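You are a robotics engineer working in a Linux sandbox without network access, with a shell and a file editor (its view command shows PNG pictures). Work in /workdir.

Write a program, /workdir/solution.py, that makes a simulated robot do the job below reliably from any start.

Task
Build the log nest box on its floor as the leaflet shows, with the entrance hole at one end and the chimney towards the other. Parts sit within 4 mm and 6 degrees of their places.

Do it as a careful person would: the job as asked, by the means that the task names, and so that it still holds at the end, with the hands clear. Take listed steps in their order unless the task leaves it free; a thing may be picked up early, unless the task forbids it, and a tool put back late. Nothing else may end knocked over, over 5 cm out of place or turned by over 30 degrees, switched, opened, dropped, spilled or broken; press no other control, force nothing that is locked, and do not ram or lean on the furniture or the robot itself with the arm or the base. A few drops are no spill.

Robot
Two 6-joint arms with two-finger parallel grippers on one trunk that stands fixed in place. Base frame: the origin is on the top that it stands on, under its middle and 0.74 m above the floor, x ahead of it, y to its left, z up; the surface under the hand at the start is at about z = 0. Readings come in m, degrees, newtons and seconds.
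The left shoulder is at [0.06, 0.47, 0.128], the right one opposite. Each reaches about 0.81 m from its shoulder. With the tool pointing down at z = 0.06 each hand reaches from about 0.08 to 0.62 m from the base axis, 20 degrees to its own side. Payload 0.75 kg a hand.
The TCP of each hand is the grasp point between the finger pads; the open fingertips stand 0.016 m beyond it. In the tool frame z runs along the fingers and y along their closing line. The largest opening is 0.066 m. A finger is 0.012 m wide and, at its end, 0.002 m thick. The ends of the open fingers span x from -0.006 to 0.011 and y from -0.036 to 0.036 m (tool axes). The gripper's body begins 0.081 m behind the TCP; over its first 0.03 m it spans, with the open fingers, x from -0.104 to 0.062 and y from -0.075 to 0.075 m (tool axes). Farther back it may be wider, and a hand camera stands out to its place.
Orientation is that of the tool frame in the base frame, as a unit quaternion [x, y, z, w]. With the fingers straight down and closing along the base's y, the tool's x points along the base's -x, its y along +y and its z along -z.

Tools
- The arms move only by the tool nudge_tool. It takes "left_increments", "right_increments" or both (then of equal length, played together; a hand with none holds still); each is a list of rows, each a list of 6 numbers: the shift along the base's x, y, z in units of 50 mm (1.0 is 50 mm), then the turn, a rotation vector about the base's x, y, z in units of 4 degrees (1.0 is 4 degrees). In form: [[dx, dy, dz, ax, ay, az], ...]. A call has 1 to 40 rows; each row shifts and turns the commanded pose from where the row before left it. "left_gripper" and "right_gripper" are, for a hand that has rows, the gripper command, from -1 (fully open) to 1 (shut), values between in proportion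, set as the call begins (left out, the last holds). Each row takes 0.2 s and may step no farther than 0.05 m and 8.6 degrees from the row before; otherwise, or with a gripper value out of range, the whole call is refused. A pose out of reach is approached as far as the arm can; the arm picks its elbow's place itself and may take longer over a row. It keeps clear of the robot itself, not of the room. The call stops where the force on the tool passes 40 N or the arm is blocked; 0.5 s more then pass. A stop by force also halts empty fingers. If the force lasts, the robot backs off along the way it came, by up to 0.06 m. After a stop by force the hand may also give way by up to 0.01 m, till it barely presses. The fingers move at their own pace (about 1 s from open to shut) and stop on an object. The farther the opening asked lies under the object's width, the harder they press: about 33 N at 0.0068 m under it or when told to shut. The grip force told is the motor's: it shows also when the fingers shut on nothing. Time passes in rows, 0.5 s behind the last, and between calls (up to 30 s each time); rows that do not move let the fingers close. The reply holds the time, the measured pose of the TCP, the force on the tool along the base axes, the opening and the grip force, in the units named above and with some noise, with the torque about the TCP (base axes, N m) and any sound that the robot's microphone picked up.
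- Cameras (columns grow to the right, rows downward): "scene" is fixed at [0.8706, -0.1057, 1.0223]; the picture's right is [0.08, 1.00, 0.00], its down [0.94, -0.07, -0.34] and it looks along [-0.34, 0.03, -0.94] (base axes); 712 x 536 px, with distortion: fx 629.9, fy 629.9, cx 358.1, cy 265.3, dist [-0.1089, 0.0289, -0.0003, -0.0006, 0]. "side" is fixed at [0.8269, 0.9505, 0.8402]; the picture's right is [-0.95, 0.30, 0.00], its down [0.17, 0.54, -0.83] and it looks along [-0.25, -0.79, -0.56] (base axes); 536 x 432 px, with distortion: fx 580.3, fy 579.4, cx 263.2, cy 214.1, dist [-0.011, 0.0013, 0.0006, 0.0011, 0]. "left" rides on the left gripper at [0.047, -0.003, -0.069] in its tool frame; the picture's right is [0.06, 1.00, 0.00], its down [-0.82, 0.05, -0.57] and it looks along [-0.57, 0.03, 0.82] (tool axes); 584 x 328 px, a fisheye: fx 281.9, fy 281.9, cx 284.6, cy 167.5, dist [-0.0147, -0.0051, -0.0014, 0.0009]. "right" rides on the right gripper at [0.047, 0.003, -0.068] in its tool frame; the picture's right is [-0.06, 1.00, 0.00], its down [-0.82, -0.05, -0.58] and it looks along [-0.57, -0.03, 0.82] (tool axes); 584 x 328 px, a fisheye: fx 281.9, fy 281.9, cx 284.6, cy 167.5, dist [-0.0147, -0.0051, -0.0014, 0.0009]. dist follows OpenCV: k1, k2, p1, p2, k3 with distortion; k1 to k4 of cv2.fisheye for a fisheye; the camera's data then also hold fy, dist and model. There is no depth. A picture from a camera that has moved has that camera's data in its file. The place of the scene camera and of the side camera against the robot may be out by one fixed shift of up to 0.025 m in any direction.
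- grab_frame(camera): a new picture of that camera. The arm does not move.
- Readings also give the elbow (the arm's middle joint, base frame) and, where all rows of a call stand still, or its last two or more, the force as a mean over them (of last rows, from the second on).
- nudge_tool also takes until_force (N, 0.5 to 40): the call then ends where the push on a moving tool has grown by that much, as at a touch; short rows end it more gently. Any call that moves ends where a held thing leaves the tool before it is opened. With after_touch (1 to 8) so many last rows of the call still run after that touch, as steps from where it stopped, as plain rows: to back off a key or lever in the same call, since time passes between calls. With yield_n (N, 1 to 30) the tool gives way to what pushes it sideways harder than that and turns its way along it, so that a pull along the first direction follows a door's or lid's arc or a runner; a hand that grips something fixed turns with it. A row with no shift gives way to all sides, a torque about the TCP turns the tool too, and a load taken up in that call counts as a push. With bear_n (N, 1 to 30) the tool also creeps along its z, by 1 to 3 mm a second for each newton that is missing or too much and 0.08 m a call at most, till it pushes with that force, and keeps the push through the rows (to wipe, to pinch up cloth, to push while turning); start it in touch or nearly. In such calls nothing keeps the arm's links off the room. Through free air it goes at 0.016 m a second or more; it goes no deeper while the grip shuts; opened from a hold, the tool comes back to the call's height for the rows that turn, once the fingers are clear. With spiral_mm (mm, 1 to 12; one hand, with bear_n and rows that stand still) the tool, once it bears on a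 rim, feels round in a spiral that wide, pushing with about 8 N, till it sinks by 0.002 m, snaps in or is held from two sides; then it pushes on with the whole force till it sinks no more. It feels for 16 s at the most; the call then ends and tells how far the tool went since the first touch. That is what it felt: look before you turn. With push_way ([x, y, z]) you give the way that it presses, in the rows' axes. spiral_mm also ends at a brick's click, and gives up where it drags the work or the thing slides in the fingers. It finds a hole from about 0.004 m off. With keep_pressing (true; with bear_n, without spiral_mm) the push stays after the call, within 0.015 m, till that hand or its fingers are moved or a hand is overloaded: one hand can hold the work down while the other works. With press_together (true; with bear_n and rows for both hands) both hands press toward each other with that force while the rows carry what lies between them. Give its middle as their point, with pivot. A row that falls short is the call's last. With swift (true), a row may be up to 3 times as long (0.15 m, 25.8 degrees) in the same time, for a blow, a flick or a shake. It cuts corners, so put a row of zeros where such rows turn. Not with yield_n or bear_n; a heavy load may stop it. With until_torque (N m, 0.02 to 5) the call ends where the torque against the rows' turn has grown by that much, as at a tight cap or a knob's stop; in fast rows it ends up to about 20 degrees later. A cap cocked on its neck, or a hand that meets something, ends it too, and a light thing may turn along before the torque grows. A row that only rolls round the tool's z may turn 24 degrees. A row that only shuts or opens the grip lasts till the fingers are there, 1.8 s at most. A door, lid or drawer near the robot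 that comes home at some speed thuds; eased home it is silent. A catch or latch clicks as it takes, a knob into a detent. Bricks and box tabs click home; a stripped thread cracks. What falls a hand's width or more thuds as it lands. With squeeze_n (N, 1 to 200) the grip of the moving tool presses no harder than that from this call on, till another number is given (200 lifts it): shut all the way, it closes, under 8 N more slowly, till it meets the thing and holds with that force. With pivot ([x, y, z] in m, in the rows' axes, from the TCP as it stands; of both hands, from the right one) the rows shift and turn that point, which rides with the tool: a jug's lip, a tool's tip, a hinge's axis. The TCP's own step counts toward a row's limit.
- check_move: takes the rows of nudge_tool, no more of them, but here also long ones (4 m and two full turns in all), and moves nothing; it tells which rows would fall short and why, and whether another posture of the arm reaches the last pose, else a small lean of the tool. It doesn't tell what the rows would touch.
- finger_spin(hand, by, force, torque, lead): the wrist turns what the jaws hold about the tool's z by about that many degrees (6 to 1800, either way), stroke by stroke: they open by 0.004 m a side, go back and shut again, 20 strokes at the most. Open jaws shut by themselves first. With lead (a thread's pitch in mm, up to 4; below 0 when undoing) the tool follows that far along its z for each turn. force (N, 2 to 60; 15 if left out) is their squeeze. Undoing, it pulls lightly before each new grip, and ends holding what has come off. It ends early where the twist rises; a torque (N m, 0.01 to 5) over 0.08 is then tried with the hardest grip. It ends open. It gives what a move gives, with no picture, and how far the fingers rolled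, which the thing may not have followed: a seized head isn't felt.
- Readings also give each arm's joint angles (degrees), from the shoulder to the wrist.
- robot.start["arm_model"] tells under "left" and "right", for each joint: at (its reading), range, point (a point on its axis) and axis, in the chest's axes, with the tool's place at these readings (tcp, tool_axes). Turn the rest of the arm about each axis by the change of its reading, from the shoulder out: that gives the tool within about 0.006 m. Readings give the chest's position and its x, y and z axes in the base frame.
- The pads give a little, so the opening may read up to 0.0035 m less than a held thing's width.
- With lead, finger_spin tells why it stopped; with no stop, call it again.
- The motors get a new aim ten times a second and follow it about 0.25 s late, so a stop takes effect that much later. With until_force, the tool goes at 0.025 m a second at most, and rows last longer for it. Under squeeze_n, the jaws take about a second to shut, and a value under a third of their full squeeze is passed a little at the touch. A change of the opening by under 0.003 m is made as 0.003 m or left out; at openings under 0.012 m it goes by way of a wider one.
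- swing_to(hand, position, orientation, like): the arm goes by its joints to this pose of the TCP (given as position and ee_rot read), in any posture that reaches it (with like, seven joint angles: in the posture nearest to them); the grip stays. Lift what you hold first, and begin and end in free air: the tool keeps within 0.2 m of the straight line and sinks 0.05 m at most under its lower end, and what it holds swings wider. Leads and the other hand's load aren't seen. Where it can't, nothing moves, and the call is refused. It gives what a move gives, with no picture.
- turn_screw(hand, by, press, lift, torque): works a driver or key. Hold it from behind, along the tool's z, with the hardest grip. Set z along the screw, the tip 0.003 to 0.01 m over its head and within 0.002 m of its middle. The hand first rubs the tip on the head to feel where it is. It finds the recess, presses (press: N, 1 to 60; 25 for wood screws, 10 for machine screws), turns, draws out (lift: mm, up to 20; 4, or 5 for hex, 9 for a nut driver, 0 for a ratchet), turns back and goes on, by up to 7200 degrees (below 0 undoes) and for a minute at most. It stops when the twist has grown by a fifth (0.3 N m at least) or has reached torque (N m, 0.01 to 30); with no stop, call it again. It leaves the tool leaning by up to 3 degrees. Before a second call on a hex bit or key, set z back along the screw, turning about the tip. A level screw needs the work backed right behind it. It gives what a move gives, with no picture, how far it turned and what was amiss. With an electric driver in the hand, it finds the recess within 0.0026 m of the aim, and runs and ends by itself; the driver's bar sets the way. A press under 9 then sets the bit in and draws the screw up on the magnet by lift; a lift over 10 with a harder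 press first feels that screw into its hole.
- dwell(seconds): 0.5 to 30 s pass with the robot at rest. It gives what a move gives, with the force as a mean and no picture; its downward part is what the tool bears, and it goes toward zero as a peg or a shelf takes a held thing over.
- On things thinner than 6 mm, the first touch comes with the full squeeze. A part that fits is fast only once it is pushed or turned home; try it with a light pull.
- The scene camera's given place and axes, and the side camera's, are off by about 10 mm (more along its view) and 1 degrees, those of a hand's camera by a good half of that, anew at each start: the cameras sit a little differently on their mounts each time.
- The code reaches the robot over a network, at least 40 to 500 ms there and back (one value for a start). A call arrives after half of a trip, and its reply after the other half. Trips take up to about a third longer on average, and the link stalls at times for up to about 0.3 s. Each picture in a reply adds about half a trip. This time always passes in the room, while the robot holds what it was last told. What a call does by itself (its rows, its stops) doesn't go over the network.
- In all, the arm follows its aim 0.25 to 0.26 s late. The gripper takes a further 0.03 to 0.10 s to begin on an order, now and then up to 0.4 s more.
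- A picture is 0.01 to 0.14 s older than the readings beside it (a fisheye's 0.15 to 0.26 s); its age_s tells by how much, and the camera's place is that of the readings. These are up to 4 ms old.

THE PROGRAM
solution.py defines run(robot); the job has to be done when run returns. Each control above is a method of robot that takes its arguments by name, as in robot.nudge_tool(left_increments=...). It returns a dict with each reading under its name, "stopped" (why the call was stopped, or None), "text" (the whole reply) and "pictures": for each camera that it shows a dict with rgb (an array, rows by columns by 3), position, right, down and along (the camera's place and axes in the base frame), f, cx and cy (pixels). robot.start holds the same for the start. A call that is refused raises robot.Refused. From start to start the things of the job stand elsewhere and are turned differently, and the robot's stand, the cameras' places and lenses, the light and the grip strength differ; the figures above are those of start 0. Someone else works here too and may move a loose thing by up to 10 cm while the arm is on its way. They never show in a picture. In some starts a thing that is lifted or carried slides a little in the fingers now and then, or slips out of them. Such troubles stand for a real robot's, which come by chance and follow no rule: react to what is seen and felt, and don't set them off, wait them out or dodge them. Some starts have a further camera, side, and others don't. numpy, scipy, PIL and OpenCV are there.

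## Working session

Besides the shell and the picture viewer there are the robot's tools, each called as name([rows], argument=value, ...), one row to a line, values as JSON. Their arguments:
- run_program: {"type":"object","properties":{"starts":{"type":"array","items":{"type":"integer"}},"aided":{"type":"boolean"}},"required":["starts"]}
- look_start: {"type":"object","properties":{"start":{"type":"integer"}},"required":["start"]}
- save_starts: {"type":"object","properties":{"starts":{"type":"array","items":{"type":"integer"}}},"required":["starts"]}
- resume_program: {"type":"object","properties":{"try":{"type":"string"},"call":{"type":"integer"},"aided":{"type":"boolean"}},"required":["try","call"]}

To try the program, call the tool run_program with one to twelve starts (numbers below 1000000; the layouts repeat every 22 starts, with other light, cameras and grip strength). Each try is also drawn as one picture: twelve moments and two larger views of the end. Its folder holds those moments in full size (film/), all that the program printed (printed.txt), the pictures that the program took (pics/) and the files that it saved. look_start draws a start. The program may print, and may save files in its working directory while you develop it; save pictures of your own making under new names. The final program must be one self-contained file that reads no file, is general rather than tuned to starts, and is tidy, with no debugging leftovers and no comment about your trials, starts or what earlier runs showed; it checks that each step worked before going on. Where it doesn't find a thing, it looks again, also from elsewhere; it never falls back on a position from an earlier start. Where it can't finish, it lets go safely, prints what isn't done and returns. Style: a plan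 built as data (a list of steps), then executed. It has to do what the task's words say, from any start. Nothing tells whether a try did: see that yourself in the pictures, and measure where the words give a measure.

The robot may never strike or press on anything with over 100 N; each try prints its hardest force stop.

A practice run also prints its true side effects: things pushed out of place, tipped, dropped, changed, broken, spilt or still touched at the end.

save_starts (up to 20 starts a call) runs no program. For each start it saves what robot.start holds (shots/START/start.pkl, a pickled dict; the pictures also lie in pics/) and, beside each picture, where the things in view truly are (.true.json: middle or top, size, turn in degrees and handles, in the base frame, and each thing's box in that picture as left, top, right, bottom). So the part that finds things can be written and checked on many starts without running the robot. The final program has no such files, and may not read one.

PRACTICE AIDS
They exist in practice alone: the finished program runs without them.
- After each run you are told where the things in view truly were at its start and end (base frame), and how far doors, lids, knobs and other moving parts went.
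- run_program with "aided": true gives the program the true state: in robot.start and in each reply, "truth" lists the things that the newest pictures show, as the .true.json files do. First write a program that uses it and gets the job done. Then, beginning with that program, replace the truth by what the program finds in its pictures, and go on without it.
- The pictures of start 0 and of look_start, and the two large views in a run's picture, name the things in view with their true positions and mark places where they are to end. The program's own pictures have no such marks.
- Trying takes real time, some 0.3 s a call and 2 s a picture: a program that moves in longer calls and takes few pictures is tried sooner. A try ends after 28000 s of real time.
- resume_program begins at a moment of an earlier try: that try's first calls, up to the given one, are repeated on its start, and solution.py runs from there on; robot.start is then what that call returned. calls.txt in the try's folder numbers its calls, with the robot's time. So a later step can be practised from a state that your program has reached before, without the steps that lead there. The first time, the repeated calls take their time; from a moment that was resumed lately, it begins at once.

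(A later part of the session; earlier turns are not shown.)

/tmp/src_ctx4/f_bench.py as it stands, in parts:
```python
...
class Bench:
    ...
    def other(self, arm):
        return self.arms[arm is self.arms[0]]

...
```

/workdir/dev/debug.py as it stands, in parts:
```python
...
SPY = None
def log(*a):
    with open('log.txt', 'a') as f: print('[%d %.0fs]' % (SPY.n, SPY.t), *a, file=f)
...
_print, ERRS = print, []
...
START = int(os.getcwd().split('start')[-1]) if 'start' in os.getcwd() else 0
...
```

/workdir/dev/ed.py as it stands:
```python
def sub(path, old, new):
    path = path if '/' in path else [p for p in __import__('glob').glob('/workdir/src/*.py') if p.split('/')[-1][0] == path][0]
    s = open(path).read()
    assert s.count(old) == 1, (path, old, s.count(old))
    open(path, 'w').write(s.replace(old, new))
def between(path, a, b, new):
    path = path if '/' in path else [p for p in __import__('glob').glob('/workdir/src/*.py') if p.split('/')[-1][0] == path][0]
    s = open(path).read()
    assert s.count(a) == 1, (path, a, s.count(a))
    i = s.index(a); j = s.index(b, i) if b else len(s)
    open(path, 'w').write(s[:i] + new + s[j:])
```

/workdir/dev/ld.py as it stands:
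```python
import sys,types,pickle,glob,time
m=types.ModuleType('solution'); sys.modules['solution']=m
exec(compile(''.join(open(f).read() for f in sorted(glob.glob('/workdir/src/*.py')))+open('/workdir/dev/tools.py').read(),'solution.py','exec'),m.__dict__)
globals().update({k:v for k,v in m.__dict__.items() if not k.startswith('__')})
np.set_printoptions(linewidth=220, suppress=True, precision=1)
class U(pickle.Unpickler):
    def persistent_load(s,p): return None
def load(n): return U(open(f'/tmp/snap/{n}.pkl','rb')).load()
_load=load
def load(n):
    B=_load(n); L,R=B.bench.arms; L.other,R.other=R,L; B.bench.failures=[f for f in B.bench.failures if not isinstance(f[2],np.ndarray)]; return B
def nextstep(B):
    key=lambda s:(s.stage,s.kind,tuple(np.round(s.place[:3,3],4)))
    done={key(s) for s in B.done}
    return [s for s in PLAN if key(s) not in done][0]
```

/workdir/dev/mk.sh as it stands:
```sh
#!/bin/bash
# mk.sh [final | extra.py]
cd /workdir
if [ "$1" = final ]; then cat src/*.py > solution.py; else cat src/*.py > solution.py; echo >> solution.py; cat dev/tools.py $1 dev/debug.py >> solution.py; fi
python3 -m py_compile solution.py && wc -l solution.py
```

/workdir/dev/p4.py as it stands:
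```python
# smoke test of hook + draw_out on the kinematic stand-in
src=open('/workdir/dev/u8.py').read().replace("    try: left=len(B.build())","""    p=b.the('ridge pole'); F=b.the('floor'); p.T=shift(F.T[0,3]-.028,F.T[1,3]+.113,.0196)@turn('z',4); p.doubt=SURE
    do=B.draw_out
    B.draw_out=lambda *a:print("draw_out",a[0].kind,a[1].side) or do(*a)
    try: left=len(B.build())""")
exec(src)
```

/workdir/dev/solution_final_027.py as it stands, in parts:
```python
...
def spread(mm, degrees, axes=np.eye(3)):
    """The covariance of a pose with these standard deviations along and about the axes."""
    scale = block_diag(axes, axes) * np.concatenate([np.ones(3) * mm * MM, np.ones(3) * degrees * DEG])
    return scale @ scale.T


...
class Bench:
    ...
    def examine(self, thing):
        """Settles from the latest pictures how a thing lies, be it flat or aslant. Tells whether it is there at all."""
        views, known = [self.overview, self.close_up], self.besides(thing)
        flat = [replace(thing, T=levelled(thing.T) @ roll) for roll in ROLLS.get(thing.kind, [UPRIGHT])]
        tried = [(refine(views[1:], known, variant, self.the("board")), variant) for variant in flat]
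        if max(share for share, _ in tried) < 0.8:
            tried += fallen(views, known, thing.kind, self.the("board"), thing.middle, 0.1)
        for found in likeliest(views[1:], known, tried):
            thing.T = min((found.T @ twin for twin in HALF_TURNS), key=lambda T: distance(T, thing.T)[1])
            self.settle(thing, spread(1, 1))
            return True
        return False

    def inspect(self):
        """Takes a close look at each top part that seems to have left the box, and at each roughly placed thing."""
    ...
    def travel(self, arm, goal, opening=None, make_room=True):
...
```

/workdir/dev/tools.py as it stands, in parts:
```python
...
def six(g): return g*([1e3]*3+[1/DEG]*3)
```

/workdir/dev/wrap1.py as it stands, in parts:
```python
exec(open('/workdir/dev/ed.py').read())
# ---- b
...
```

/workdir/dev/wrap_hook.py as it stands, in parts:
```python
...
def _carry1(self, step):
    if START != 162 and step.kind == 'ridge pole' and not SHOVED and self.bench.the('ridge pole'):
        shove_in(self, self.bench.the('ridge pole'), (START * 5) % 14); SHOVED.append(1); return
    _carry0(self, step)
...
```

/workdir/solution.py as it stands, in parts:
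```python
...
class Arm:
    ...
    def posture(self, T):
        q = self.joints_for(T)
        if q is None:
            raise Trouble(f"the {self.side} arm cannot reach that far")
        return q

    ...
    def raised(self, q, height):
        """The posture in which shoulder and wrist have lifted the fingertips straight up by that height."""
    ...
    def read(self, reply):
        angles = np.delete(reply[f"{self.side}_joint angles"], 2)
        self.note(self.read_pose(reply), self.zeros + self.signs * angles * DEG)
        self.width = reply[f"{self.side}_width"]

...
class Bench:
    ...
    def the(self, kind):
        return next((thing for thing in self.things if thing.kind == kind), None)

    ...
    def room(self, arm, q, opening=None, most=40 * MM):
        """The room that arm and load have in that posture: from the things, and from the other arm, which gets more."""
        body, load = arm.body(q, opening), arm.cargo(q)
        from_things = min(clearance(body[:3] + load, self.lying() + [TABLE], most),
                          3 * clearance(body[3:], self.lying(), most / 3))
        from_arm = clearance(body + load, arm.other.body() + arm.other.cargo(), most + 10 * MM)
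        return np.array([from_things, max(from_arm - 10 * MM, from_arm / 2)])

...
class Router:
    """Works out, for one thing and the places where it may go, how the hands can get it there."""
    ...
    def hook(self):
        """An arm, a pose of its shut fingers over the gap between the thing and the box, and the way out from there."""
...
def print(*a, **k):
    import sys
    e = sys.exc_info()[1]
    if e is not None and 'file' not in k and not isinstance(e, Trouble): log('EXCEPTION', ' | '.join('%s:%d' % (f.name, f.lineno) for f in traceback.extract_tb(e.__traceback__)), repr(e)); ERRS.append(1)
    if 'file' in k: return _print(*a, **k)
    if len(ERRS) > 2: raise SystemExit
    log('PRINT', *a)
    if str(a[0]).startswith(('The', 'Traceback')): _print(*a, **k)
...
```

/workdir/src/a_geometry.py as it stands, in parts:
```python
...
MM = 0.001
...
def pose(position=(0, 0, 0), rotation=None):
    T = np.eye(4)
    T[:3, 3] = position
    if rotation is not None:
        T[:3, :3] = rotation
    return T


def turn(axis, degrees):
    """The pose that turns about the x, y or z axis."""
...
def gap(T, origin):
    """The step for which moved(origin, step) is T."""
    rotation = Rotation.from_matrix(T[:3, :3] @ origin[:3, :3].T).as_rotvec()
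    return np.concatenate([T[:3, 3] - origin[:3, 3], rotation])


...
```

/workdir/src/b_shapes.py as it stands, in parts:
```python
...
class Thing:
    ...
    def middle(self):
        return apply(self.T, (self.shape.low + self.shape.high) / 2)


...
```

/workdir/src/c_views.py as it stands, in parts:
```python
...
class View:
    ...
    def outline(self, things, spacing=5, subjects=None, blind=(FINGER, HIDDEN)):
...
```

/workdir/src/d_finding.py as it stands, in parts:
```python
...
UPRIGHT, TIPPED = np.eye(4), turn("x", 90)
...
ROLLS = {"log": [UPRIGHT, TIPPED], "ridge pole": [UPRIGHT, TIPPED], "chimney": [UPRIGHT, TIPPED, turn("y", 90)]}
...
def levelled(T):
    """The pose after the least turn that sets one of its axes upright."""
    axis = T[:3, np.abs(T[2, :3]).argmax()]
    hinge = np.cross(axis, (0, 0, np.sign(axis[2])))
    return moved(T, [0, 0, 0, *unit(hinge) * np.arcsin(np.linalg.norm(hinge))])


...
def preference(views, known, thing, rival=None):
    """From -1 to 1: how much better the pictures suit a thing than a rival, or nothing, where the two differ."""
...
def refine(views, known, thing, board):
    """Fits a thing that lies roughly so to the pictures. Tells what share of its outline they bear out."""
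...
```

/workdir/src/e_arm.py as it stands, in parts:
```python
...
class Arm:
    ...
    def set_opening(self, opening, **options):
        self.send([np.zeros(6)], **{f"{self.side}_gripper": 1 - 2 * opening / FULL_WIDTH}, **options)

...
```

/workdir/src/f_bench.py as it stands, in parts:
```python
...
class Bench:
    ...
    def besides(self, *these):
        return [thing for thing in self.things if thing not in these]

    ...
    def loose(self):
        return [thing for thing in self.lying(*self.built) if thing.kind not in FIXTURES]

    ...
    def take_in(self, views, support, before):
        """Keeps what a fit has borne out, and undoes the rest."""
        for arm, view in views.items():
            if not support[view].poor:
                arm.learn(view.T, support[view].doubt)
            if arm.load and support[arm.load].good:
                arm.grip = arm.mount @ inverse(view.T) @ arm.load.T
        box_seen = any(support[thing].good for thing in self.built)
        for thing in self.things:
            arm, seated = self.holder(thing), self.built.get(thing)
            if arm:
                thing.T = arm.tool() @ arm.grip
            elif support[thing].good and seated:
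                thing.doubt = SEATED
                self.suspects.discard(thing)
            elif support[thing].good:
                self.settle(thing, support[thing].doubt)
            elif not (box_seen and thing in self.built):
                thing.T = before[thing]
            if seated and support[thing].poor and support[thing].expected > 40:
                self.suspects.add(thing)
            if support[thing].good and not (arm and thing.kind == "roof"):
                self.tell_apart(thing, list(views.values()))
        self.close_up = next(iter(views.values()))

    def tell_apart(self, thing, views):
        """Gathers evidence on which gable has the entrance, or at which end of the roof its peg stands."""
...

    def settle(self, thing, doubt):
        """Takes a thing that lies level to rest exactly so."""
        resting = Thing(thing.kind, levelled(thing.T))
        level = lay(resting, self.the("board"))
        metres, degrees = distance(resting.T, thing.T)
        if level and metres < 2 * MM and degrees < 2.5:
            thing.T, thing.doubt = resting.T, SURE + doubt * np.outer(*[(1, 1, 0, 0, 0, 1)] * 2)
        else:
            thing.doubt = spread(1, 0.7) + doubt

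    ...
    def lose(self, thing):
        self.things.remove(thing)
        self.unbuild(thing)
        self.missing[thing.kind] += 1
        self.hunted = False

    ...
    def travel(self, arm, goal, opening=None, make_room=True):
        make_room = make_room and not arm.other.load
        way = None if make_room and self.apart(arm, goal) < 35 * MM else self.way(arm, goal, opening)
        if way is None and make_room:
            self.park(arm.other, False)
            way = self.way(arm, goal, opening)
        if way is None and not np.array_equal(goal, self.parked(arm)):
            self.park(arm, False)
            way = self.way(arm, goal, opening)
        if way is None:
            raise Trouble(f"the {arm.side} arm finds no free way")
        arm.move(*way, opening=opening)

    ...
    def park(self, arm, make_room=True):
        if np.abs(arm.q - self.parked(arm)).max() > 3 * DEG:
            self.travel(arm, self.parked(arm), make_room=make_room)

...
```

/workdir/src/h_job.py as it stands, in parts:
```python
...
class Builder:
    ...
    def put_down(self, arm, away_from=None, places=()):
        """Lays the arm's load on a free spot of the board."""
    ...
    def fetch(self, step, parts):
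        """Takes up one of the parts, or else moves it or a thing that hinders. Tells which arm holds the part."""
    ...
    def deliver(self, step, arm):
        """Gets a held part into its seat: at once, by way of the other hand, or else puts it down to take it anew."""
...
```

```bash
cd /workdir && cp dev/solution_final_027.py solution.py && ls /tmp/snap | tail -45 | tr '\n' ' '; export OMP_NUM_THREADS=1; cat > dev/w1.py <<'E'
exec(open('/workdir/dev/ld.py').read())
B=load('028_start163_639'); b=B.bench; th=b.the('ridge pole')
arm,touch,way=Router(b,th).hook()
goal=arm.raised(arm.posture(th.T@touch.T),.055)
print(arm.side,'width',arm.width*1e3,'room open',b.room(arm,goal,arm.width)*1e3,'shut',b.room(arm,goal,0)*1e3, b.way(arm,goal,0) is None)
arm.width=0; print('after shutting', b.way(arm,goal,0) is None)
E
python3 dev/w1.py; cat dev/tools.py | head -60
```

```text
028_start154_568.pkl 028_start154_570.pkl 028_start154_574.pkl 028_start163_624.pkl 028_start163_628.pkl 028_start163_636.pkl 028_start163_639.pkl 028_start163_646.pkl 028_start163_650.pkl 028_start163_658.pkl 028_start163_660.pkl 028_start163_662.pkl w_021_start134_601.pkl w_021_start134_610.pkl w_021_start136_150.pkl w_021_start136_156.pkl w_021_start136_160.pkl w_021_start136_164.pkl w_021_start136_174.pkl w_022_start126_624.pkl w_022_start126_640.pkl w_022_start127_145.pkl w_022_start127_149.pkl w_022_start128_497.pkl w_022_start128_501.pkl w_022_start128_505.pkl w_022_start128_509.pkl w_022_start128_513.pkl w_022_start128_517.pkl w_023_start147_150.pkl w_023_start147_273.pkl w_023_start147_278.pkl w_023_start147_281.pkl w_023_start147_287.pkl w_023_start147_290.pkl w_023_start147_292.pkl w_023_start147_674.pkl w_023_start147_711.pkl w_023_start147_718.pkl w_023_start147_815.pkl w_023_start147_822.pkl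 w_023_start147_830.pkl w_023_start147_867.pkl w_023_start152_484.pkl w_023_start152_488.pkl left width 65.60000000000001 room open [-0.9 40. ] shut [14.9 40. ] True
after shutting False
KIND={'nest box floor':'floor','notched log':'log'}
def truth_things(lst):
    out=[]
    for t in lst:
        k=KIND.get(t['name'],t['name'])
        if k not in SHAPES: continue
        T=pose(t['centre'])@turn('z',t['yaw']+(90 if k in('floor','ridge pole') else 0))
        if k=='floor': T=T@shift(z=-.015)
        if 'gable' in k: T[2,3]=t['foot_top_z'][0]
        out.append(Thing(k,T)); out[-1].raw=t
    return out
def overlay(view,things,scale=1.5,reach=2,gamma=.7,blind=None):
    im=(255*np.clip(view.image[...,::-1]/255,0,1)**gamma).astype(np.uint8); im=cv2.resize(im,None,fx=scale,fy=scale,interpolation=cv2.INTER_CUBIC)
    if things:
        L=view.outline(things,3,None,*([blind] if blind else [])); o,t=view.measure(L,reach)
        for p,a,b in zip(L.pixel,o,t): cv2.circle(im,tuple(np.round(((p+.5)*scale-.5)*16).astype(int)),10,(0,255,0) if b>0 and abs(a)<1.2 else (255,255,0) if b>0 else (255,0,255),-1,cv2.LINE_AA,4)
    return im
def tile(ims,nc,path='/workdir/v/a.png'):
    h=max(i.shape[0] for i in ims); w=max(i.shape[1] for i in ims); ims=[np.pad(i,((0,h-i.shape[0]),(0,w-i.shape[1]),(0,0))) for i in ims]
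    while len(ims)%nc: ims.append(ims[0]*0)
    cv2.imwrite(path,np.vstack([np.hstack(ims[i:i+nc]) for i in range(0,len(ims),nc)]))
def six(g): return g*([1e3]*3+[1/DEG]*3)
```

```bash
cd /workdir && export OMP_NUM_THREADS=1; cat > dev/w2.py <<'E'
exec(open('/workdir/dev/ld.py').read())
import os
names=sys.argv[1:] or [os.path.basename(p)[:-4] for p in sorted(glob.glob('/tmp/snap/*02[3-8]_*.pkl'))]
ims=[]
for n in names:
    try: B=load(n)
    except Exception as e: print(n,'load',e); continue
    b=B.bench; th=b.the('ridge pole')
    if th is None or th not in b.loose(): continue
    v=b.close_up; known=b.besides(th)
    if len(v.outline(b.things,5,[th]).pixel)<25: continue
    t=time.time(); out=[]
    base=turn('z',0)
    for roll in ROLLS['ridge pole']:
        T=pose(th.middle)@turn('z',np.degrees(np.arctan2(th.T[1,0],th.T[0,0])))@roll
        x=Thing(th.kind,T); s=refine([v],known,x,b.the('board')); out.append((s,preference([v],known,x),x))
    print(n,'model','flat' if abs(th.T[2,2])>.7 else 'TIPPED','dist %.0f'%(np.linalg.norm(v.T[:3,3]-th.middle)*1e3),'n',len(v.outline(b.things,5,[th]).pixel),' '.join('%.2f/%.2f'%o[:2] for o in out),'pair %.2f'%preference([v],known,out[0][2],out[1][2]),'d',(out[0][2].middle-out[1][2].middle)*1e3,'%.1fs'%(time.time()-t),flush=True)
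E
python3 dev/w2.py
```

```text
026_start156_150 model flat dist 240 n 53 0.87/0.67 0.76/0.66 pair 0.20 d [-2.6 -0.8 -3.7] 0.2s
026_start156_152 model flat dist 142 n 25 0.93/0.29 0.97/0.29 pair -0.07 d [14.8 -3.5 -3.6] 0.2s
026_start156_159 model flat dist 142 n 26 0.93/0.29 0.97/0.29 pair -0.04 d [ 2.4 -2.2 -3.6] 0.2s
026_start156_164 model flat dist 242 n 54 0.95/0.49 0.67/0.47 pair 0.18 d [-2.2 -0.8 -3.7] 0.2s
026_start163_157 model flat dist 242 n 28 0.90/0.76 0.54/0.75 pair 0.12 d [ 1.2 -1.  -3.6] 0.2s
026_start163_160 model flat dist 140 n 31 0.90/0.63 0.95/0.62 pair -0.04 d [-4.8 -1.5 -3.6] 0.2s
026_start163_162 model flat dist 116 n 26 0.92/0.56 0.95/0.55 pair -0.06 d [-7.3 -1.5 -3.5] 0.2s
026_start163_169 model flat dist 241 n 51 0.87/0.76 0.57/0.75 pair 0.17 d [ 1.5 -1.  -3.7] 0.2s
028_start154_538 model flat dist 133 n 29 0.94/0.52 0.97/0.54 pair -0.03 d [ 2.2 -1.2 -3.6] 0.2s
028_start154_547 model TIPPED dist 239 n 53 0.88/0.57 0.72/0.55 pair 0.22 d [ 2.5 -0.9 -3.7] 0.2s
028_start154_551 model flat dist 153 n 38 0.93/0.53 0.85/0.53 pair 0.19 d [ 5.4 -2.4 -3.7] 0.3s
028_start154_556 model flat dist 123 n 70 0.89/0.48 0.83/0.42 pair 0.29 d [-5.4 -2.3 -3.4] 0.3s
028_start154_566 model flat dist 242 n 44 0.87/0.73 0.87/0.74 pair 0.14 d [-3.9 -1.4 -3.7] 0.1s
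028_start154_568 model TIPPED dist 141 n 80 0.79/0.72 0.91/0.74 pair 0.14 d [ 5.2  0.9 -3.7] 0.2s
028_start154_570 model TIPPED dist 115 n 101 0.89/0.69 0.89/0.70 pair 0.36 d [16.9  2.2 -3.5] 0.2s
028_start163_624 model flat dist 144 n 71 0.95/0.61 0.68/0.56 pair 0.26 d [-4.7 -2.9 -3.7] 0.2s
028_start163_628 model flat dist 123 n 55 0.76/0.47 0.46/0.38 pair 0.30 d [-4.   9.6 -4.1] 0.2s
028_start163_636 model flat dist 241 n 25 0.78/0.59 0.58/0.58 pair 0.11 d [ 1.3 -0.6 -3.7] 0.2s
028_start163_639 model flat dist 241 n 25 0.77/0.59 0.54/0.59 pair 0.10 d [ 1.3 -0.6 -3.7] 0.2s
028_start163_650 model flat dist 109 n 100 0.86/0.60 0.70/0.54 pair 0.23 d [ 6.1 -2.9 -3.9] 0.2s
028_start163_658 model flat dist 241 n 58 0.93/0.80 0.48/0.78 pair 0.21 d [ 1.1 -0.4 -3.7] 0.2s
028_start163_660 model flat dist 139 n 116 0.91/0.75 0.91/0.77 pair 0.51 d [21.   7.8 -3.5] 0.2s
028_start163_662 model flat dist 112 n 114 0.93/0.73 0.89/0.75 pair 0.36 d [15.2  5.6 -3.2] 0.2s
w_023_start147_150 load 'tuple' object has no attribute 'bench'
w_023_start147_273 load 'tuple' object has no attribute 'bench'
w_023_start147_278 load 'tuple' object has no attribute 'bench'
w_023_start147_281 load 'tuple' object has no attribute 'bench'
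w_023_start147_287 load 'tuple' object has no attribute 'bench'
w_023_start147_290 load 'tuple' object has no attribute 'bench'
w_023_start147_292 load 'tuple' object has no attribute 'bench'
w_023_start147_674 load 'tuple' object has no attribute 'bench'
w_023_start147_711 load 'tuple' object has no attribute 'bench'
w_023_start147_718 load 'tuple' object has no attribute 'bench'
w_023_start147_815 load 'tuple' object has no attribute 'bench'
w_023_start147_822 load 'tuple' object has no attribute 'bench'
w_023_start147_830 load 'tuple' object has no attribute 'bench'
w_023_start147_867 load 'tuple' object has no attribute 'bench'
w_023_start152_484 load 'tuple' object has no attribute 'bench'
w_023_start152_488 load 'tuple' object has no attribute 'bench'
```

```bash
cd /workdir && export OMP_NUM_THREADS=1 && cp -r src dev/src027 && python3 - <<'E'
exec(open('/workdir/dev/ed.py').read())
sub('f','''                self.tell_apart(thing, list(views.values()))
''','''                self.tell_apart(thing, list(views.values()))
            if support[thing].found >= 40 and thing.kind == "ridge pole" and thing in self.loose():
                self.check_roll(thing, list(views.values()))
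''')
sub('f','''    def settle(self, thing, doubt):
''','''    def check_roll(self, pole, views):
        """Takes a lying ridge pole to be rolled over if the pictures show its collars so."""
        known, level = self.besides(pole), levelled(pole.T)
        same = replace(pole, T=level)
        rolled = replace(pole, T=max((level @ turn("x", degrees) for degrees in (90, -90)), key=lambda T: T[2, 2]))
        _, share = (refine(views, known, variant, self.the("board")) for variant in (same, rolled))
        on_the_ground = abs(rolled.middle[2] - pole.middle[2]) < 6 * MM
        if on_the_ground and share > 0.7 and preference(views, known, rolled, same) > 0.1:
            pole.T = rolled.T

    def settle(self, thing, doubt):
''')
sub('f','''        make_room = make_room and not arm.other.load
''','''        if opening is not None and opening < arm.width and self.room(arm, goal)[0] < 12 * MM:
            arm.set_opening(opening)
        make_room = make_room and not arm.other.load
''')
E
cat > dev/wrap_tip.py <<'E'
exec(open('/workdir/dev/wrap_hook.py').read()) if False else None
E
python3 - <<'E'
h=open('/workdir/dev/wrap_hook.py').read()
h=h.replace("if START != 162 and step.kind","if START not in TIP and step.kind")
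h+='''
TIP, TIPPED_ONCE, _check = (157, 158, 160, 165), [], Bench.check_roll
def _check1(self, pole, views):
    if TIPPED_ONCE == [1]: return
    T = pole.T; known = self.besides(pole); v = [replace(pole, T=levelled(T) @ r) for r in ROLLS[pole.kind]]
    s = [refine(views, known, x, self.the('board')) for x in v]; p = preference(views, known, v[1], v[0]); _check(self, pole, views)
    log('ROLL', 'flat' if abs(T[2, 2]) > .7 else 'tipped', '%.2f %.2f rival %.2f' % (*s, p), 'FLIP' * (pole.T is not T))
    if pole.T is not T: _print('roll flipped to', 'flat' if abs(pole.T[2, 2]) > .7 else 'tipped', 'call', SPY.n)
Bench.check_roll = _check1
_carry2 = Builder.carry_out
def _carry3(self, step):
    if START in TIP and step.kind == 'ridge pole' and not TIPPED_ONCE:
        TIPPED_ONCE.append(1); b = self.bench; th = b.the('ridge pole'); th.T = th.T @ TIPPED
        self.set_in = lambda arm, *a: self.put_down(arm)
        try: self.deliver(step, self.fetch(step, [th]))
        finally: del self.set_in; TIPPED_ONCE.append(2)
        _print('tipped by call', SPY.n)
        if START % 2: b.park(b.arms[0]); b.park(b.arms[1]); b.lose(th)
        return
    _carry2(self, step)
Builder.carry_out = _carry3
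'''
open('/workdir/dev/wrap_tip.py','w').write(h)
E
cat > dev/w3.py <<'E'
exec(open('/workdir/dev/ld.py').read())
import os
for n in [os.path.basename(p)[:-4] for p in sorted(glob.glob('/tmp/snap/02[5-8]_*.pkl'))]:
    B=load(n); b=B.bench; th=b.the('ridge pole')
    if th is None or th not in b.loose() or len(b.close_up.outline(b.things,5,[th]).pixel)<40: continue
    T=th.T; b.check_roll(th,[b.close_up]); print(n,'%.0f -> %.0f'%(T[2,2],th.T[2,2]), six(gap(th.T,T))[:3])
E
python3 dev/w3.py; bash dev/mk.sh dev/wrap_tip.py; (FROM=9 timeout 300 python3 dev/p4.py 9 2>&1 | tail -4); timeout 250 python3 dev/u8.py 15 2>&1 | tail -3
```

```text
026_start156_150 1 -> 1 [0. 0. 0.]
026_start156_164 1 -> 1 [0. 0. 0.]
026_start163_169 1 -> 1 [0. 0. 0.]
028_start154_547 0 -> 1 [-2.3 -0.6 -3.6]
028_start154_556 1 -> 1 [0. 0. 0.]
028_start154_566 1 -> 1 [0. 0. 0.]
028_start154_568 -0 -> 1 [-3.8 -0.2 -3.6]
028_start154_570 -0 -> 1 [-4.1 -0.2 -3.4]
028_start163_624 1 -> 1 [0. 0. 0.]
028_start163_628 1 -> 1 [0. 0. 0.]
028_start163_650 1 -> 1 [0. 0. 0.]
028_start163_658 1 -> 1 [0. 0. 0.]
028_start163_660 1 -> 1 [0. 0. 0.]
028_start163_662 1 -> 1 [0. 0. 0.]
2564 solution.py
9 True ['Lrid(412,92) o-24 l40 c0 w40', 'gap19', '>Rrid(331,-65) o12 l-30 c0 w40', 'NEAR14'] 5.5s 31 87
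10 True ['Lroo(422,259) o-13 l30 c0 w52', 'gap12', '>Rroo(329,0) o13 l-50 c0 w52'] 4.9s 52 150
11 True ['Lchi(642,340) o0 l0 c50 w49'] 2.5s 64 177
9 left 0 {'pick': 3, 'hand': 2, 'near14': 1} cpu 33 sim 177
10 True ['Lroo(421,262) o-13 l50 c0 w52', 'gap13', '>Rroo(330,-60) o13 l-20 c0 w52', 'NEAR14'] 6.7s 198 427
11 True ['Lchi(584,339) o0 l0 c50 w49'] 2.4s 210 453
15 left 0 {'pick': 17, 'hand': 2, 'near14': 1} cpu 54 sim 453
```

```bash
cd /workdir && export OMP_NUM_THREADS=1 && python3 - <<'E'
exec(open('/workdir/dev/ed.py').read())
sub('f','''            self.settle(thing, spread(1, 1))
            return True
''','''            self.settle(thing, spread(1, 1))
            if thing.kind == "ridge pole":
                self.check_roll(thing, views[1:])
            return True
''')
E
bash dev/mk.sh dev/wrap_tip.py && python3 - <<'E'
import sys; sys.argv=['x']
exec(open('/workdir/dev/ld.py').read())
for n in '028_start154_566','028_start154_532','028_start163_636':
    b=load(n).bench; th=b.the('ridge pole'); print(n,b.examine(th),th.T[2,2].round(),th.middle*1e3)
E
```

```text
2566 solution.py
028_start154_566 True 1.0 [418.9  49.8  20. ]
028_start154_532 True 1.0 [423.1   0.3  20. ]
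028_start163_636 True 1.0 [451.5  39.3  20. ]
```

run_program(starts=[154,163,157,158,160,165], aided=true)

```text
start 154: the program ran to its end; ended at 1379 s after 765 calls; force stops 0; side effects: none; picture: runs/029_start154/film.png
truly, at the start (base frame, m): nest box floor middle [0.44, -0.07, 0.027], turned 90.0 degrees; notched log middle [0.572, -0.215, 0.024], turned -180.0 degrees; notched log middle [0.572, -0.268, 0.024], turned -180.0 degrees; notched log middle [0.572, -0.321, 0.024], turned -180.0 degrees; notched log middle [0.572, -0.374, 0.024], turned -180.0 degrees; notched log middle [0.527, -0.429, 0.024], turned -177.0 degrees; notched log middle [0.572, -0.48, 0.024], turned -180.0 degrees; notched log middle [0.455, -0.295, 0.024], turned 90.0 degrees; notched log middle [0.403, -0.295, 0.024], turned 90.0 degrees; notched log middle [0.64, -0.07, 0.024], turned 90.0 degrees; notched log middle [0.585, -0.07, 0.024], turned 90.0 degrees; notched log middle [0.64, 0.13, 0.024], turned 90.0 degrees; notched log middle [0.43, 0.067, 0.024], turned -180.0 degrees; entrance gable middle [0.585, 0.13, 0.05], turned 90.0 degrees; plain gable middle [0.343, -0.354, 0.05], turned 84.0 degrees; ridge pole middle [0.43, 0.122, 0.02], turned 90.0 degrees
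truly, at the end (base frame, m): nest box floor middle [0.44, -0.071, 0.027], turned 90.0 degrees; notched log middle [0.44, -0.127, 0.054], turned 180.0 degrees; notched log middle [0.441, -0.127, 0.078], turned 180.0 degrees; notched log middle [0.441, -0.015, 0.078], turned 0.0 degrees; notched log middle [0.496, -0.071, 0.09], turned -90.0 degrees; notched log middle [0.385, -0.071, 0.09], turned -90.0 degrees; notched log middle [0.44, -0.127, 0.101], turned -180.0 degrees; notched log middle [0.497, -0.071, 0.066], turned -90.0 degrees; notched log middle [0.385, -0.071, 0.066], turned -90.0 degrees; notched log middle [0.441, -0.015, 0.054], turned 180.0 degrees; notched log middle [0.385, -0.07, 0.042], turned 90.0 degrees; notched log middle [0.44, -0.015, 0.101], turned -180.0 degrees; notched log middle [0.496, -0.071, 0.042], turned 90.0 degrees; entrance gable middle [0.496, -0.071, 0.14], turned 90.0 degrees; plain gable middle [0.384, -0.072, 0.14], turned 90.0 degrees; ridge pole middle [0.48, -0.283, 0.02], turned 60.0 degrees
hook ridge pole left [ -6.4 106.7] 179 call 607
hook ridge pole left [ -6.1 108.5] 179 call 630

start 163: the program ran to its end; ended at 1212 s after 691 calls; force stops 0; side effects: none; picture: runs/029_start163/film.png
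truly, at the start (base frame, m): nest box floor middle [0.44, -0.07, 0.027], turned 90.0 degrees; notched log middle [0.572, -0.215, 0.024], turned 180.0 degrees; notched log middle [0.572, -0.268, 0.024], turned 180.0 degrees; notched log middle [0.572, -0.321, 0.024], turned 180.0 degrees; notched log middle [0.572, -0.374, 0.024], turned 180.0 degrees; notched log middle [0.543, -0.422, 0.024], turned -172.0 degrees; notched log middle [0.572, -0.48, 0.024], turned 180.0 degrees; notched log middle [0.455, -0.295, 0.024], turned 90.0 degrees; notched log middle [0.403, -0.295, 0.024], turned 90.0 degrees; notched log middle [0.64, -0.07, 0.024], turned 90.0 degrees; notched log middle [0.585, -0.07, 0.024], turned 90.0 degrees; notched log middle [0.64, 0.13, 0.024], turned 90.0 degrees; notched log middle [0.43, 0.067, 0.024], turned 180.0 degrees; entrance gable middle [0.585, 0.13, 0.05], turned 90.0 degrees; plain gable middle [0.335, -0.385, 0.05], turned -82.0 degrees; ridge pole middle [0.43, 0.122, 0.02], turned 90.0 degrees
truly, at the end (base frame, m): nest box floor middle [0.441, -0.07, 0.027], turned 90.0 degrees; notched log middle [0.441, -0.126, 0.054], turned 180.0 degrees; notched log middle [0.441, -0.125, 0.078], turned 180.0 degrees; notched log middle [0.442, -0.013, 0.078], turned 0.0 degrees; notched log middle [0.498, -0.07, 0.09], turned -91.0 degrees; notched log middle [0.386, -0.069, 0.09], turned -90.0 degrees; notched log middle [0.442, -0.014, 0.101], turned 0.0 degrees; notched log middle [0.497, -0.07, 0.066], turned -90.0 degrees; notched log middle [0.385, -0.069, 0.066], turned 90.0 degrees; notched log middle [0.441, -0.014, 0.054], turned 180.0 degrees; notched log middle [0.385, -0.07, 0.042], turned 90.0 degrees; notched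 log middle [0.442, -0.126, 0.101], turned 0.0 degrees; notched log middle [0.497, -0.07, 0.042], turned 90.0 degrees; entrance gable middle [0.498, -0.07, 0.14], turned 90.0 degrees; plain gable middle [0.386, -0.07, 0.14], turned -90.0 degrees; ridge pole middle [0.443, -0.071, 0.169], turned -90.0 degrees
hook ridge pole left [ -8.4 106.3] -180 call 537
hook ridge pole left [ -8.6 107.6] 180 call 552
The nest box is built. No part is seen more than 2.5 mm beside its place.

start 157: the program ran to its end; ended at 1083 s after 673 calls; force stops 0; side effects: none; picture: runs/029_start157/film.png
truly, at the start (base frame, m): nest box floor middle [0.439, -0.069, 0.027], turned 91.0 degrees; notched log middle [0.574, -0.211, 0.024], turned -179.0 degrees; notched log middle [0.575, -0.264, 0.024], turned -179.0 degrees; notched log middle [0.576, -0.317, 0.024], turned -179.0 degrees; notched log middle [0.577, -0.37, 0.024], turned -179.0 degrees; notched log middle [0.578, -0.423, 0.024], turned -179.0 degrees; notched log middle [0.579, -0.476, 0.024], turned -179.0 degrees; notched log middle [0.458, -0.294, 0.024], turned 91.0 degrees; notched log middle [0.406, -0.295, 0.024], turned 91.0 degrees; notched log middle [0.639, -0.065, 0.024], turned 91.0 degrees; notched log middle [0.584, -0.066, 0.024], turned 91.0 degrees; notched log middle [0.635, 0.135, 0.024], turned 91.0 degrees; notched log middle [0.426, 0.068, 0.024], turned -179.0 degrees; entrance gable middle [0.564, 0.312, 0.05], turned -77.0 degrees; plain gable middle [0.3, -0.36, 0.046], turned -151.0 degrees; ridge pole middle [0.425, 0.123, 0.02], turned 91.0 degrees
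truly, at the end (base frame, m): nest box floor middle [0.439, -0.069, 0.027], turned 91.0 degrees; notched log middle [0.441, -0.125, 0.054], turned -179.0 degrees; notched log middle [0.441, -0.125, 0.078], turned -179.0 degrees; notched log middle [0.496, -0.068, 0.09], turned -89.0 degrees; notched log middle [0.384, -0.071, 0.09], turned -89.0 degrees; notched log middle [0.442, -0.126, 0.101], turned -179.0 degrees; notched log middle [0.439, -0.014, 0.101], turned -179.0 degrees; notched log middle [0.496, -0.068, 0.066], turned -89.0 degrees; notched log middle [0.384, -0.07, 0.066], turned 91.0 degrees; notched log middle [0.438, -0.013, 0.054], turned -179.0 degrees; notched log middle [0.384, -0.07, 0.042], turned 91.0 degrees; notched log middle [0.439, -0.013, 0.078], turned -179.0 degrees; notched log middle [0.495, -0.068, 0.042], turned 91.0 degrees; entrance gable middle [0.496, -0.069, 0.14], turned -89.0 degrees; plain gable middle [0.384, -0.071, 0.14], turned -89.0 degrees; ridge pole middle [0.439, -0.07, 0.169], turned -89.0 degrees
tipped by call 494
The nest box is built. No part is seen more than 2.1 mm beside its place.

start 158: the program ran to its end; ended at 1360 s after 892 calls; force stops 0; side effects: none; picture: runs/029_start158/film.png
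truly, at the start (base frame, m): nest box floor middle [0.44, -0.07, 0.027], turned 90.0 degrees; notched log middle [0.572, -0.215, 0.024], turned -180.0 degrees; notched log middle [0.572, -0.268, 0.024], turned -180.0 degrees; notched log middle [0.572, -0.321, 0.024], turned -180.0 degrees; notched log middle [0.572, -0.374, 0.024], turned -180.0 degrees; notched log middle [0.572, -0.427, 0.024], turned -180.0 degrees; notched log middle [0.572, -0.48, 0.024], turned -180.0 degrees; notched log middle [0.446, -0.284, 0.024], turned -92.0 degrees; notched log middle [0.403, -0.295, 0.024], turned 90.0 degrees; notched log middle [0.64, -0.07, 0.024], turned 90.0 degrees; notched log middle [0.585, -0.07, 0.024], turned 90.0 degrees; notched log middle [0.64, 0.13, 0.024], turned 90.0 degrees; notched log middle [0.43, 0.067, 0.024], turned -180.0 degrees; entrance gable middle [0.57, 0.152, 0.05], turned -76.0 degrees; plain gable middle [0.35, -0.295, 0.05], turned 90.0 degrees; ridge pole middle [0.43, 0.122, 0.02], turned 90.0 degrees
truly, at the end (base frame, m): nest box floor middle [0.44, -0.07, 0.027], turned 90.0 degrees; notched log middle [0.441, -0.125, 0.054], turned -180.0 degrees; notched log middle [0.442, -0.125, 0.078], turned -180.0 degrees; notched log middle [0.442, -0.013, 0.078], turned 0.0 degrees; notched log middle [0.386, -0.069, 0.09], turned -90.0 degrees; notched log middle [0.443, -0.125, 0.101], turned -180.0 degrees; notched log middle [0.442, -0.013, 0.101], turned 0.0 degrees; notched log middle [0.498, -0.069, 0.066], turned 90.0 degrees; notched log middle [0.386, -0.069, 0.066], turned -90.0 degrees; notched log middle [0.441, -0.013, 0.054], turned -180.0 degrees; notched log middle [0.385, -0.07, 0.042], turned 90.0 degrees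; notched log middle [0.498, -0.068, 0.09], turned 90.0 degrees; notched log middle [0.497, -0.069, 0.042], turned 90.0 degrees; entrance gable middle [0.498, -0.069, 0.14], turned -90.0 degrees; plain gable middle [0.386, -0.07, 0.14], turned 90.0 degrees; ridge pole middle [0.442, -0.07, 0.169], turned 90.0 degrees
tipped by call 594
The nest box is built. No part is seen more than 2.3 mm beside its place.

start 160: the program ran to its end; ended at 1382 s after 892 calls; force stops 0; side effects: none; picture: runs/029_start160/film.png
truly, at the start (base frame, m): nest box floor middle [0.435, -0.077, 0.027], turned 91.0 degrees; notched log middle [0.57, -0.22, 0.024], turned -179.0 degrees; notched log middle [0.571, -0.273, 0.024], turned -179.0 degrees; notched log middle [0.571, -0.326, 0.024], turned -179.0 degrees; notched log middle [0.593, -0.379, 0.024], turned -167.0 degrees; notched log middle [0.573, -0.432, 0.024], turned -179.0 degrees; notched log middle [0.565, -0.476, 0.024], turned -179.0 degrees; notched log middle [0.454, -0.302, 0.024], turned 91.0 degrees; notched log middle [0.402, -0.303, 0.024], turned 91.0 degrees; notched log middle [0.635, -0.074, 0.024], turned 91.0 degrees; notched log middle [0.58, -0.075, 0.024], turned 91.0 degrees; notched log middle [0.632, 0.126, 0.024], turned 91.0 degrees; notched log middle [0.423, 0.059, 0.024], turned -179.0 degrees; entrance gable middle [0.577, 0.125, 0.05], turned 91.0 degrees; plain gable middle [0.331, -0.352, 0.05], turned -88.0 degrees; ridge pole middle [0.422, 0.114, 0.02], turned 91.0 degrees
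truly, at the end (base frame, m): nest box floor middle [0.435, -0.077, 0.027], turned 91.0 degrees; notched log middle [0.437, -0.133, 0.054], turned -179.0 degrees; notched log middle [0.437, -0.133, 0.078], turned -179.0 degrees; notched log middle [0.435, -0.021, 0.078], turned -179.0 degrees; notched log middle [0.38, -0.078, 0.09], turned -89.0 degrees; notched log middle [0.437, -0.133, 0.101], turned -179.0 degrees; notched log middle [0.434, -0.021, 0.101], turned -178.0 degrees; notched log middle [0.492, -0.076, 0.066], turned -89.0 degrees; notched log middle [0.38, -0.078, 0.066], turned 91.0 degrees; notched log middle [0.435, -0.021, 0.054], turned -179.0 degrees; notched log middle [0.38, -0.078, 0.042], turned 91.0 degrees; notched log middle [0.492, -0.075, 0.09], turned 91.0 degrees; notched log middle [0.492, -0.076, 0.042], turned 91.0 degrees; entrance gable middle [0.492, -0.076, 0.14], turned 91.0 degrees; plain gable middle [0.38, -0.079, 0.14], turned -89.0 degrees; ridge pole middle [0.435, -0.078, 0.169], turned -88.0 degrees
tipped by call 523
roll flipped to tipped call 526
roll flipped to tipped call 562
roll flipped to tipped call 705
The nest box is built. No part is seen more than 3.6 mm beside its place.

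start 165: the program ran to its end; ended at 1031 s after 696 calls; force stops 0; side effects: none; picture: runs/029_start165/film.png
truly, at the start (base frame, m): nest box floor middle [0.417, -0.065, 0.027], turned 1.0 degrees; notched log middle [0.572, -0.215, 0.024], turned -180.0 degrees; notched log middle [0.572, -0.268, 0.024], turned -180.0 degrees; notched log middle [0.572, -0.321, 0.024], turned -180.0 degrees; notched log middle [0.572, -0.374, 0.024], turned -180.0 degrees; notched log middle [0.572, -0.427, 0.024], turned -180.0 degrees; notched log middle [0.572, -0.48, 0.024], turned -180.0 degrees; notched log middle [0.455, -0.295, 0.024], turned 90.0 degrees; notched log middle [0.375, -0.323, 0.024], turned -104.0 degrees; notched log middle [0.64, -0.07, 0.024], turned 90.0 degrees; notched log middle [0.585, -0.07, 0.024], turned 90.0 degrees; notched log middle [0.64, 0.13, 0.024], turned 90.0 degrees; notched log middle [0.43, 0.067, 0.024], turned -180.0 degrees; entrance gable middle [0.585, 0.13, 0.05], turned 90.0 degrees; plain gable middle [0.292, -0.377, 0.038], turned 102.0 degrees; ridge pole middle [0.43, 0.122, 0.02], turned 90.0 degrees
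truly, at the end (base frame, m): nest box floor middle [0.419, -0.064, 0.027], turned 1.0 degrees; notched log middle [0.364, -0.064, 0.054], turned -89.0 degrees; notched log middle [0.419, -0.007, 0.066], turned -179.0 degrees; notched log middle [0.475, -0.063, 0.078], turned -89.0 degrees; notched log middle [0.421, -0.12, 0.09], turned -179.0 degrees; notched log middle [0.418, -0.008, 0.09], turned -179.0 degrees; notched log middle [0.364, -0.065, 0.101], turned -89.0 degrees; notched log middle [0.42, -0.119, 0.066], turned 1.0 degrees; notched log middle [0.363, -0.064, 0.078], turned -89.0 degrees; notched log middle [0.476, -0.062, 0.054], turned 91.0 degrees; notched log middle [0.418, -0.008, 0.042], turned 1.0 degrees; notched log middle [0.476, -0.063, 0.101], turned 91.0 degrees; notched log middle [0.42, -0.12, 0.042], turned -179.0 degrees; entrance gable middle [0.42, -0.12, 0.14], turned -179.0 degrees; plain gable middle [0.418, -0.008, 0.14], turned -179.0 degrees; ridge pole middle [0.419, -0.063, 0.169], turned -179.0 degrees
tipped by call 574
The nest box is built. No part is seen more than 1.4 mm beside its place.
```

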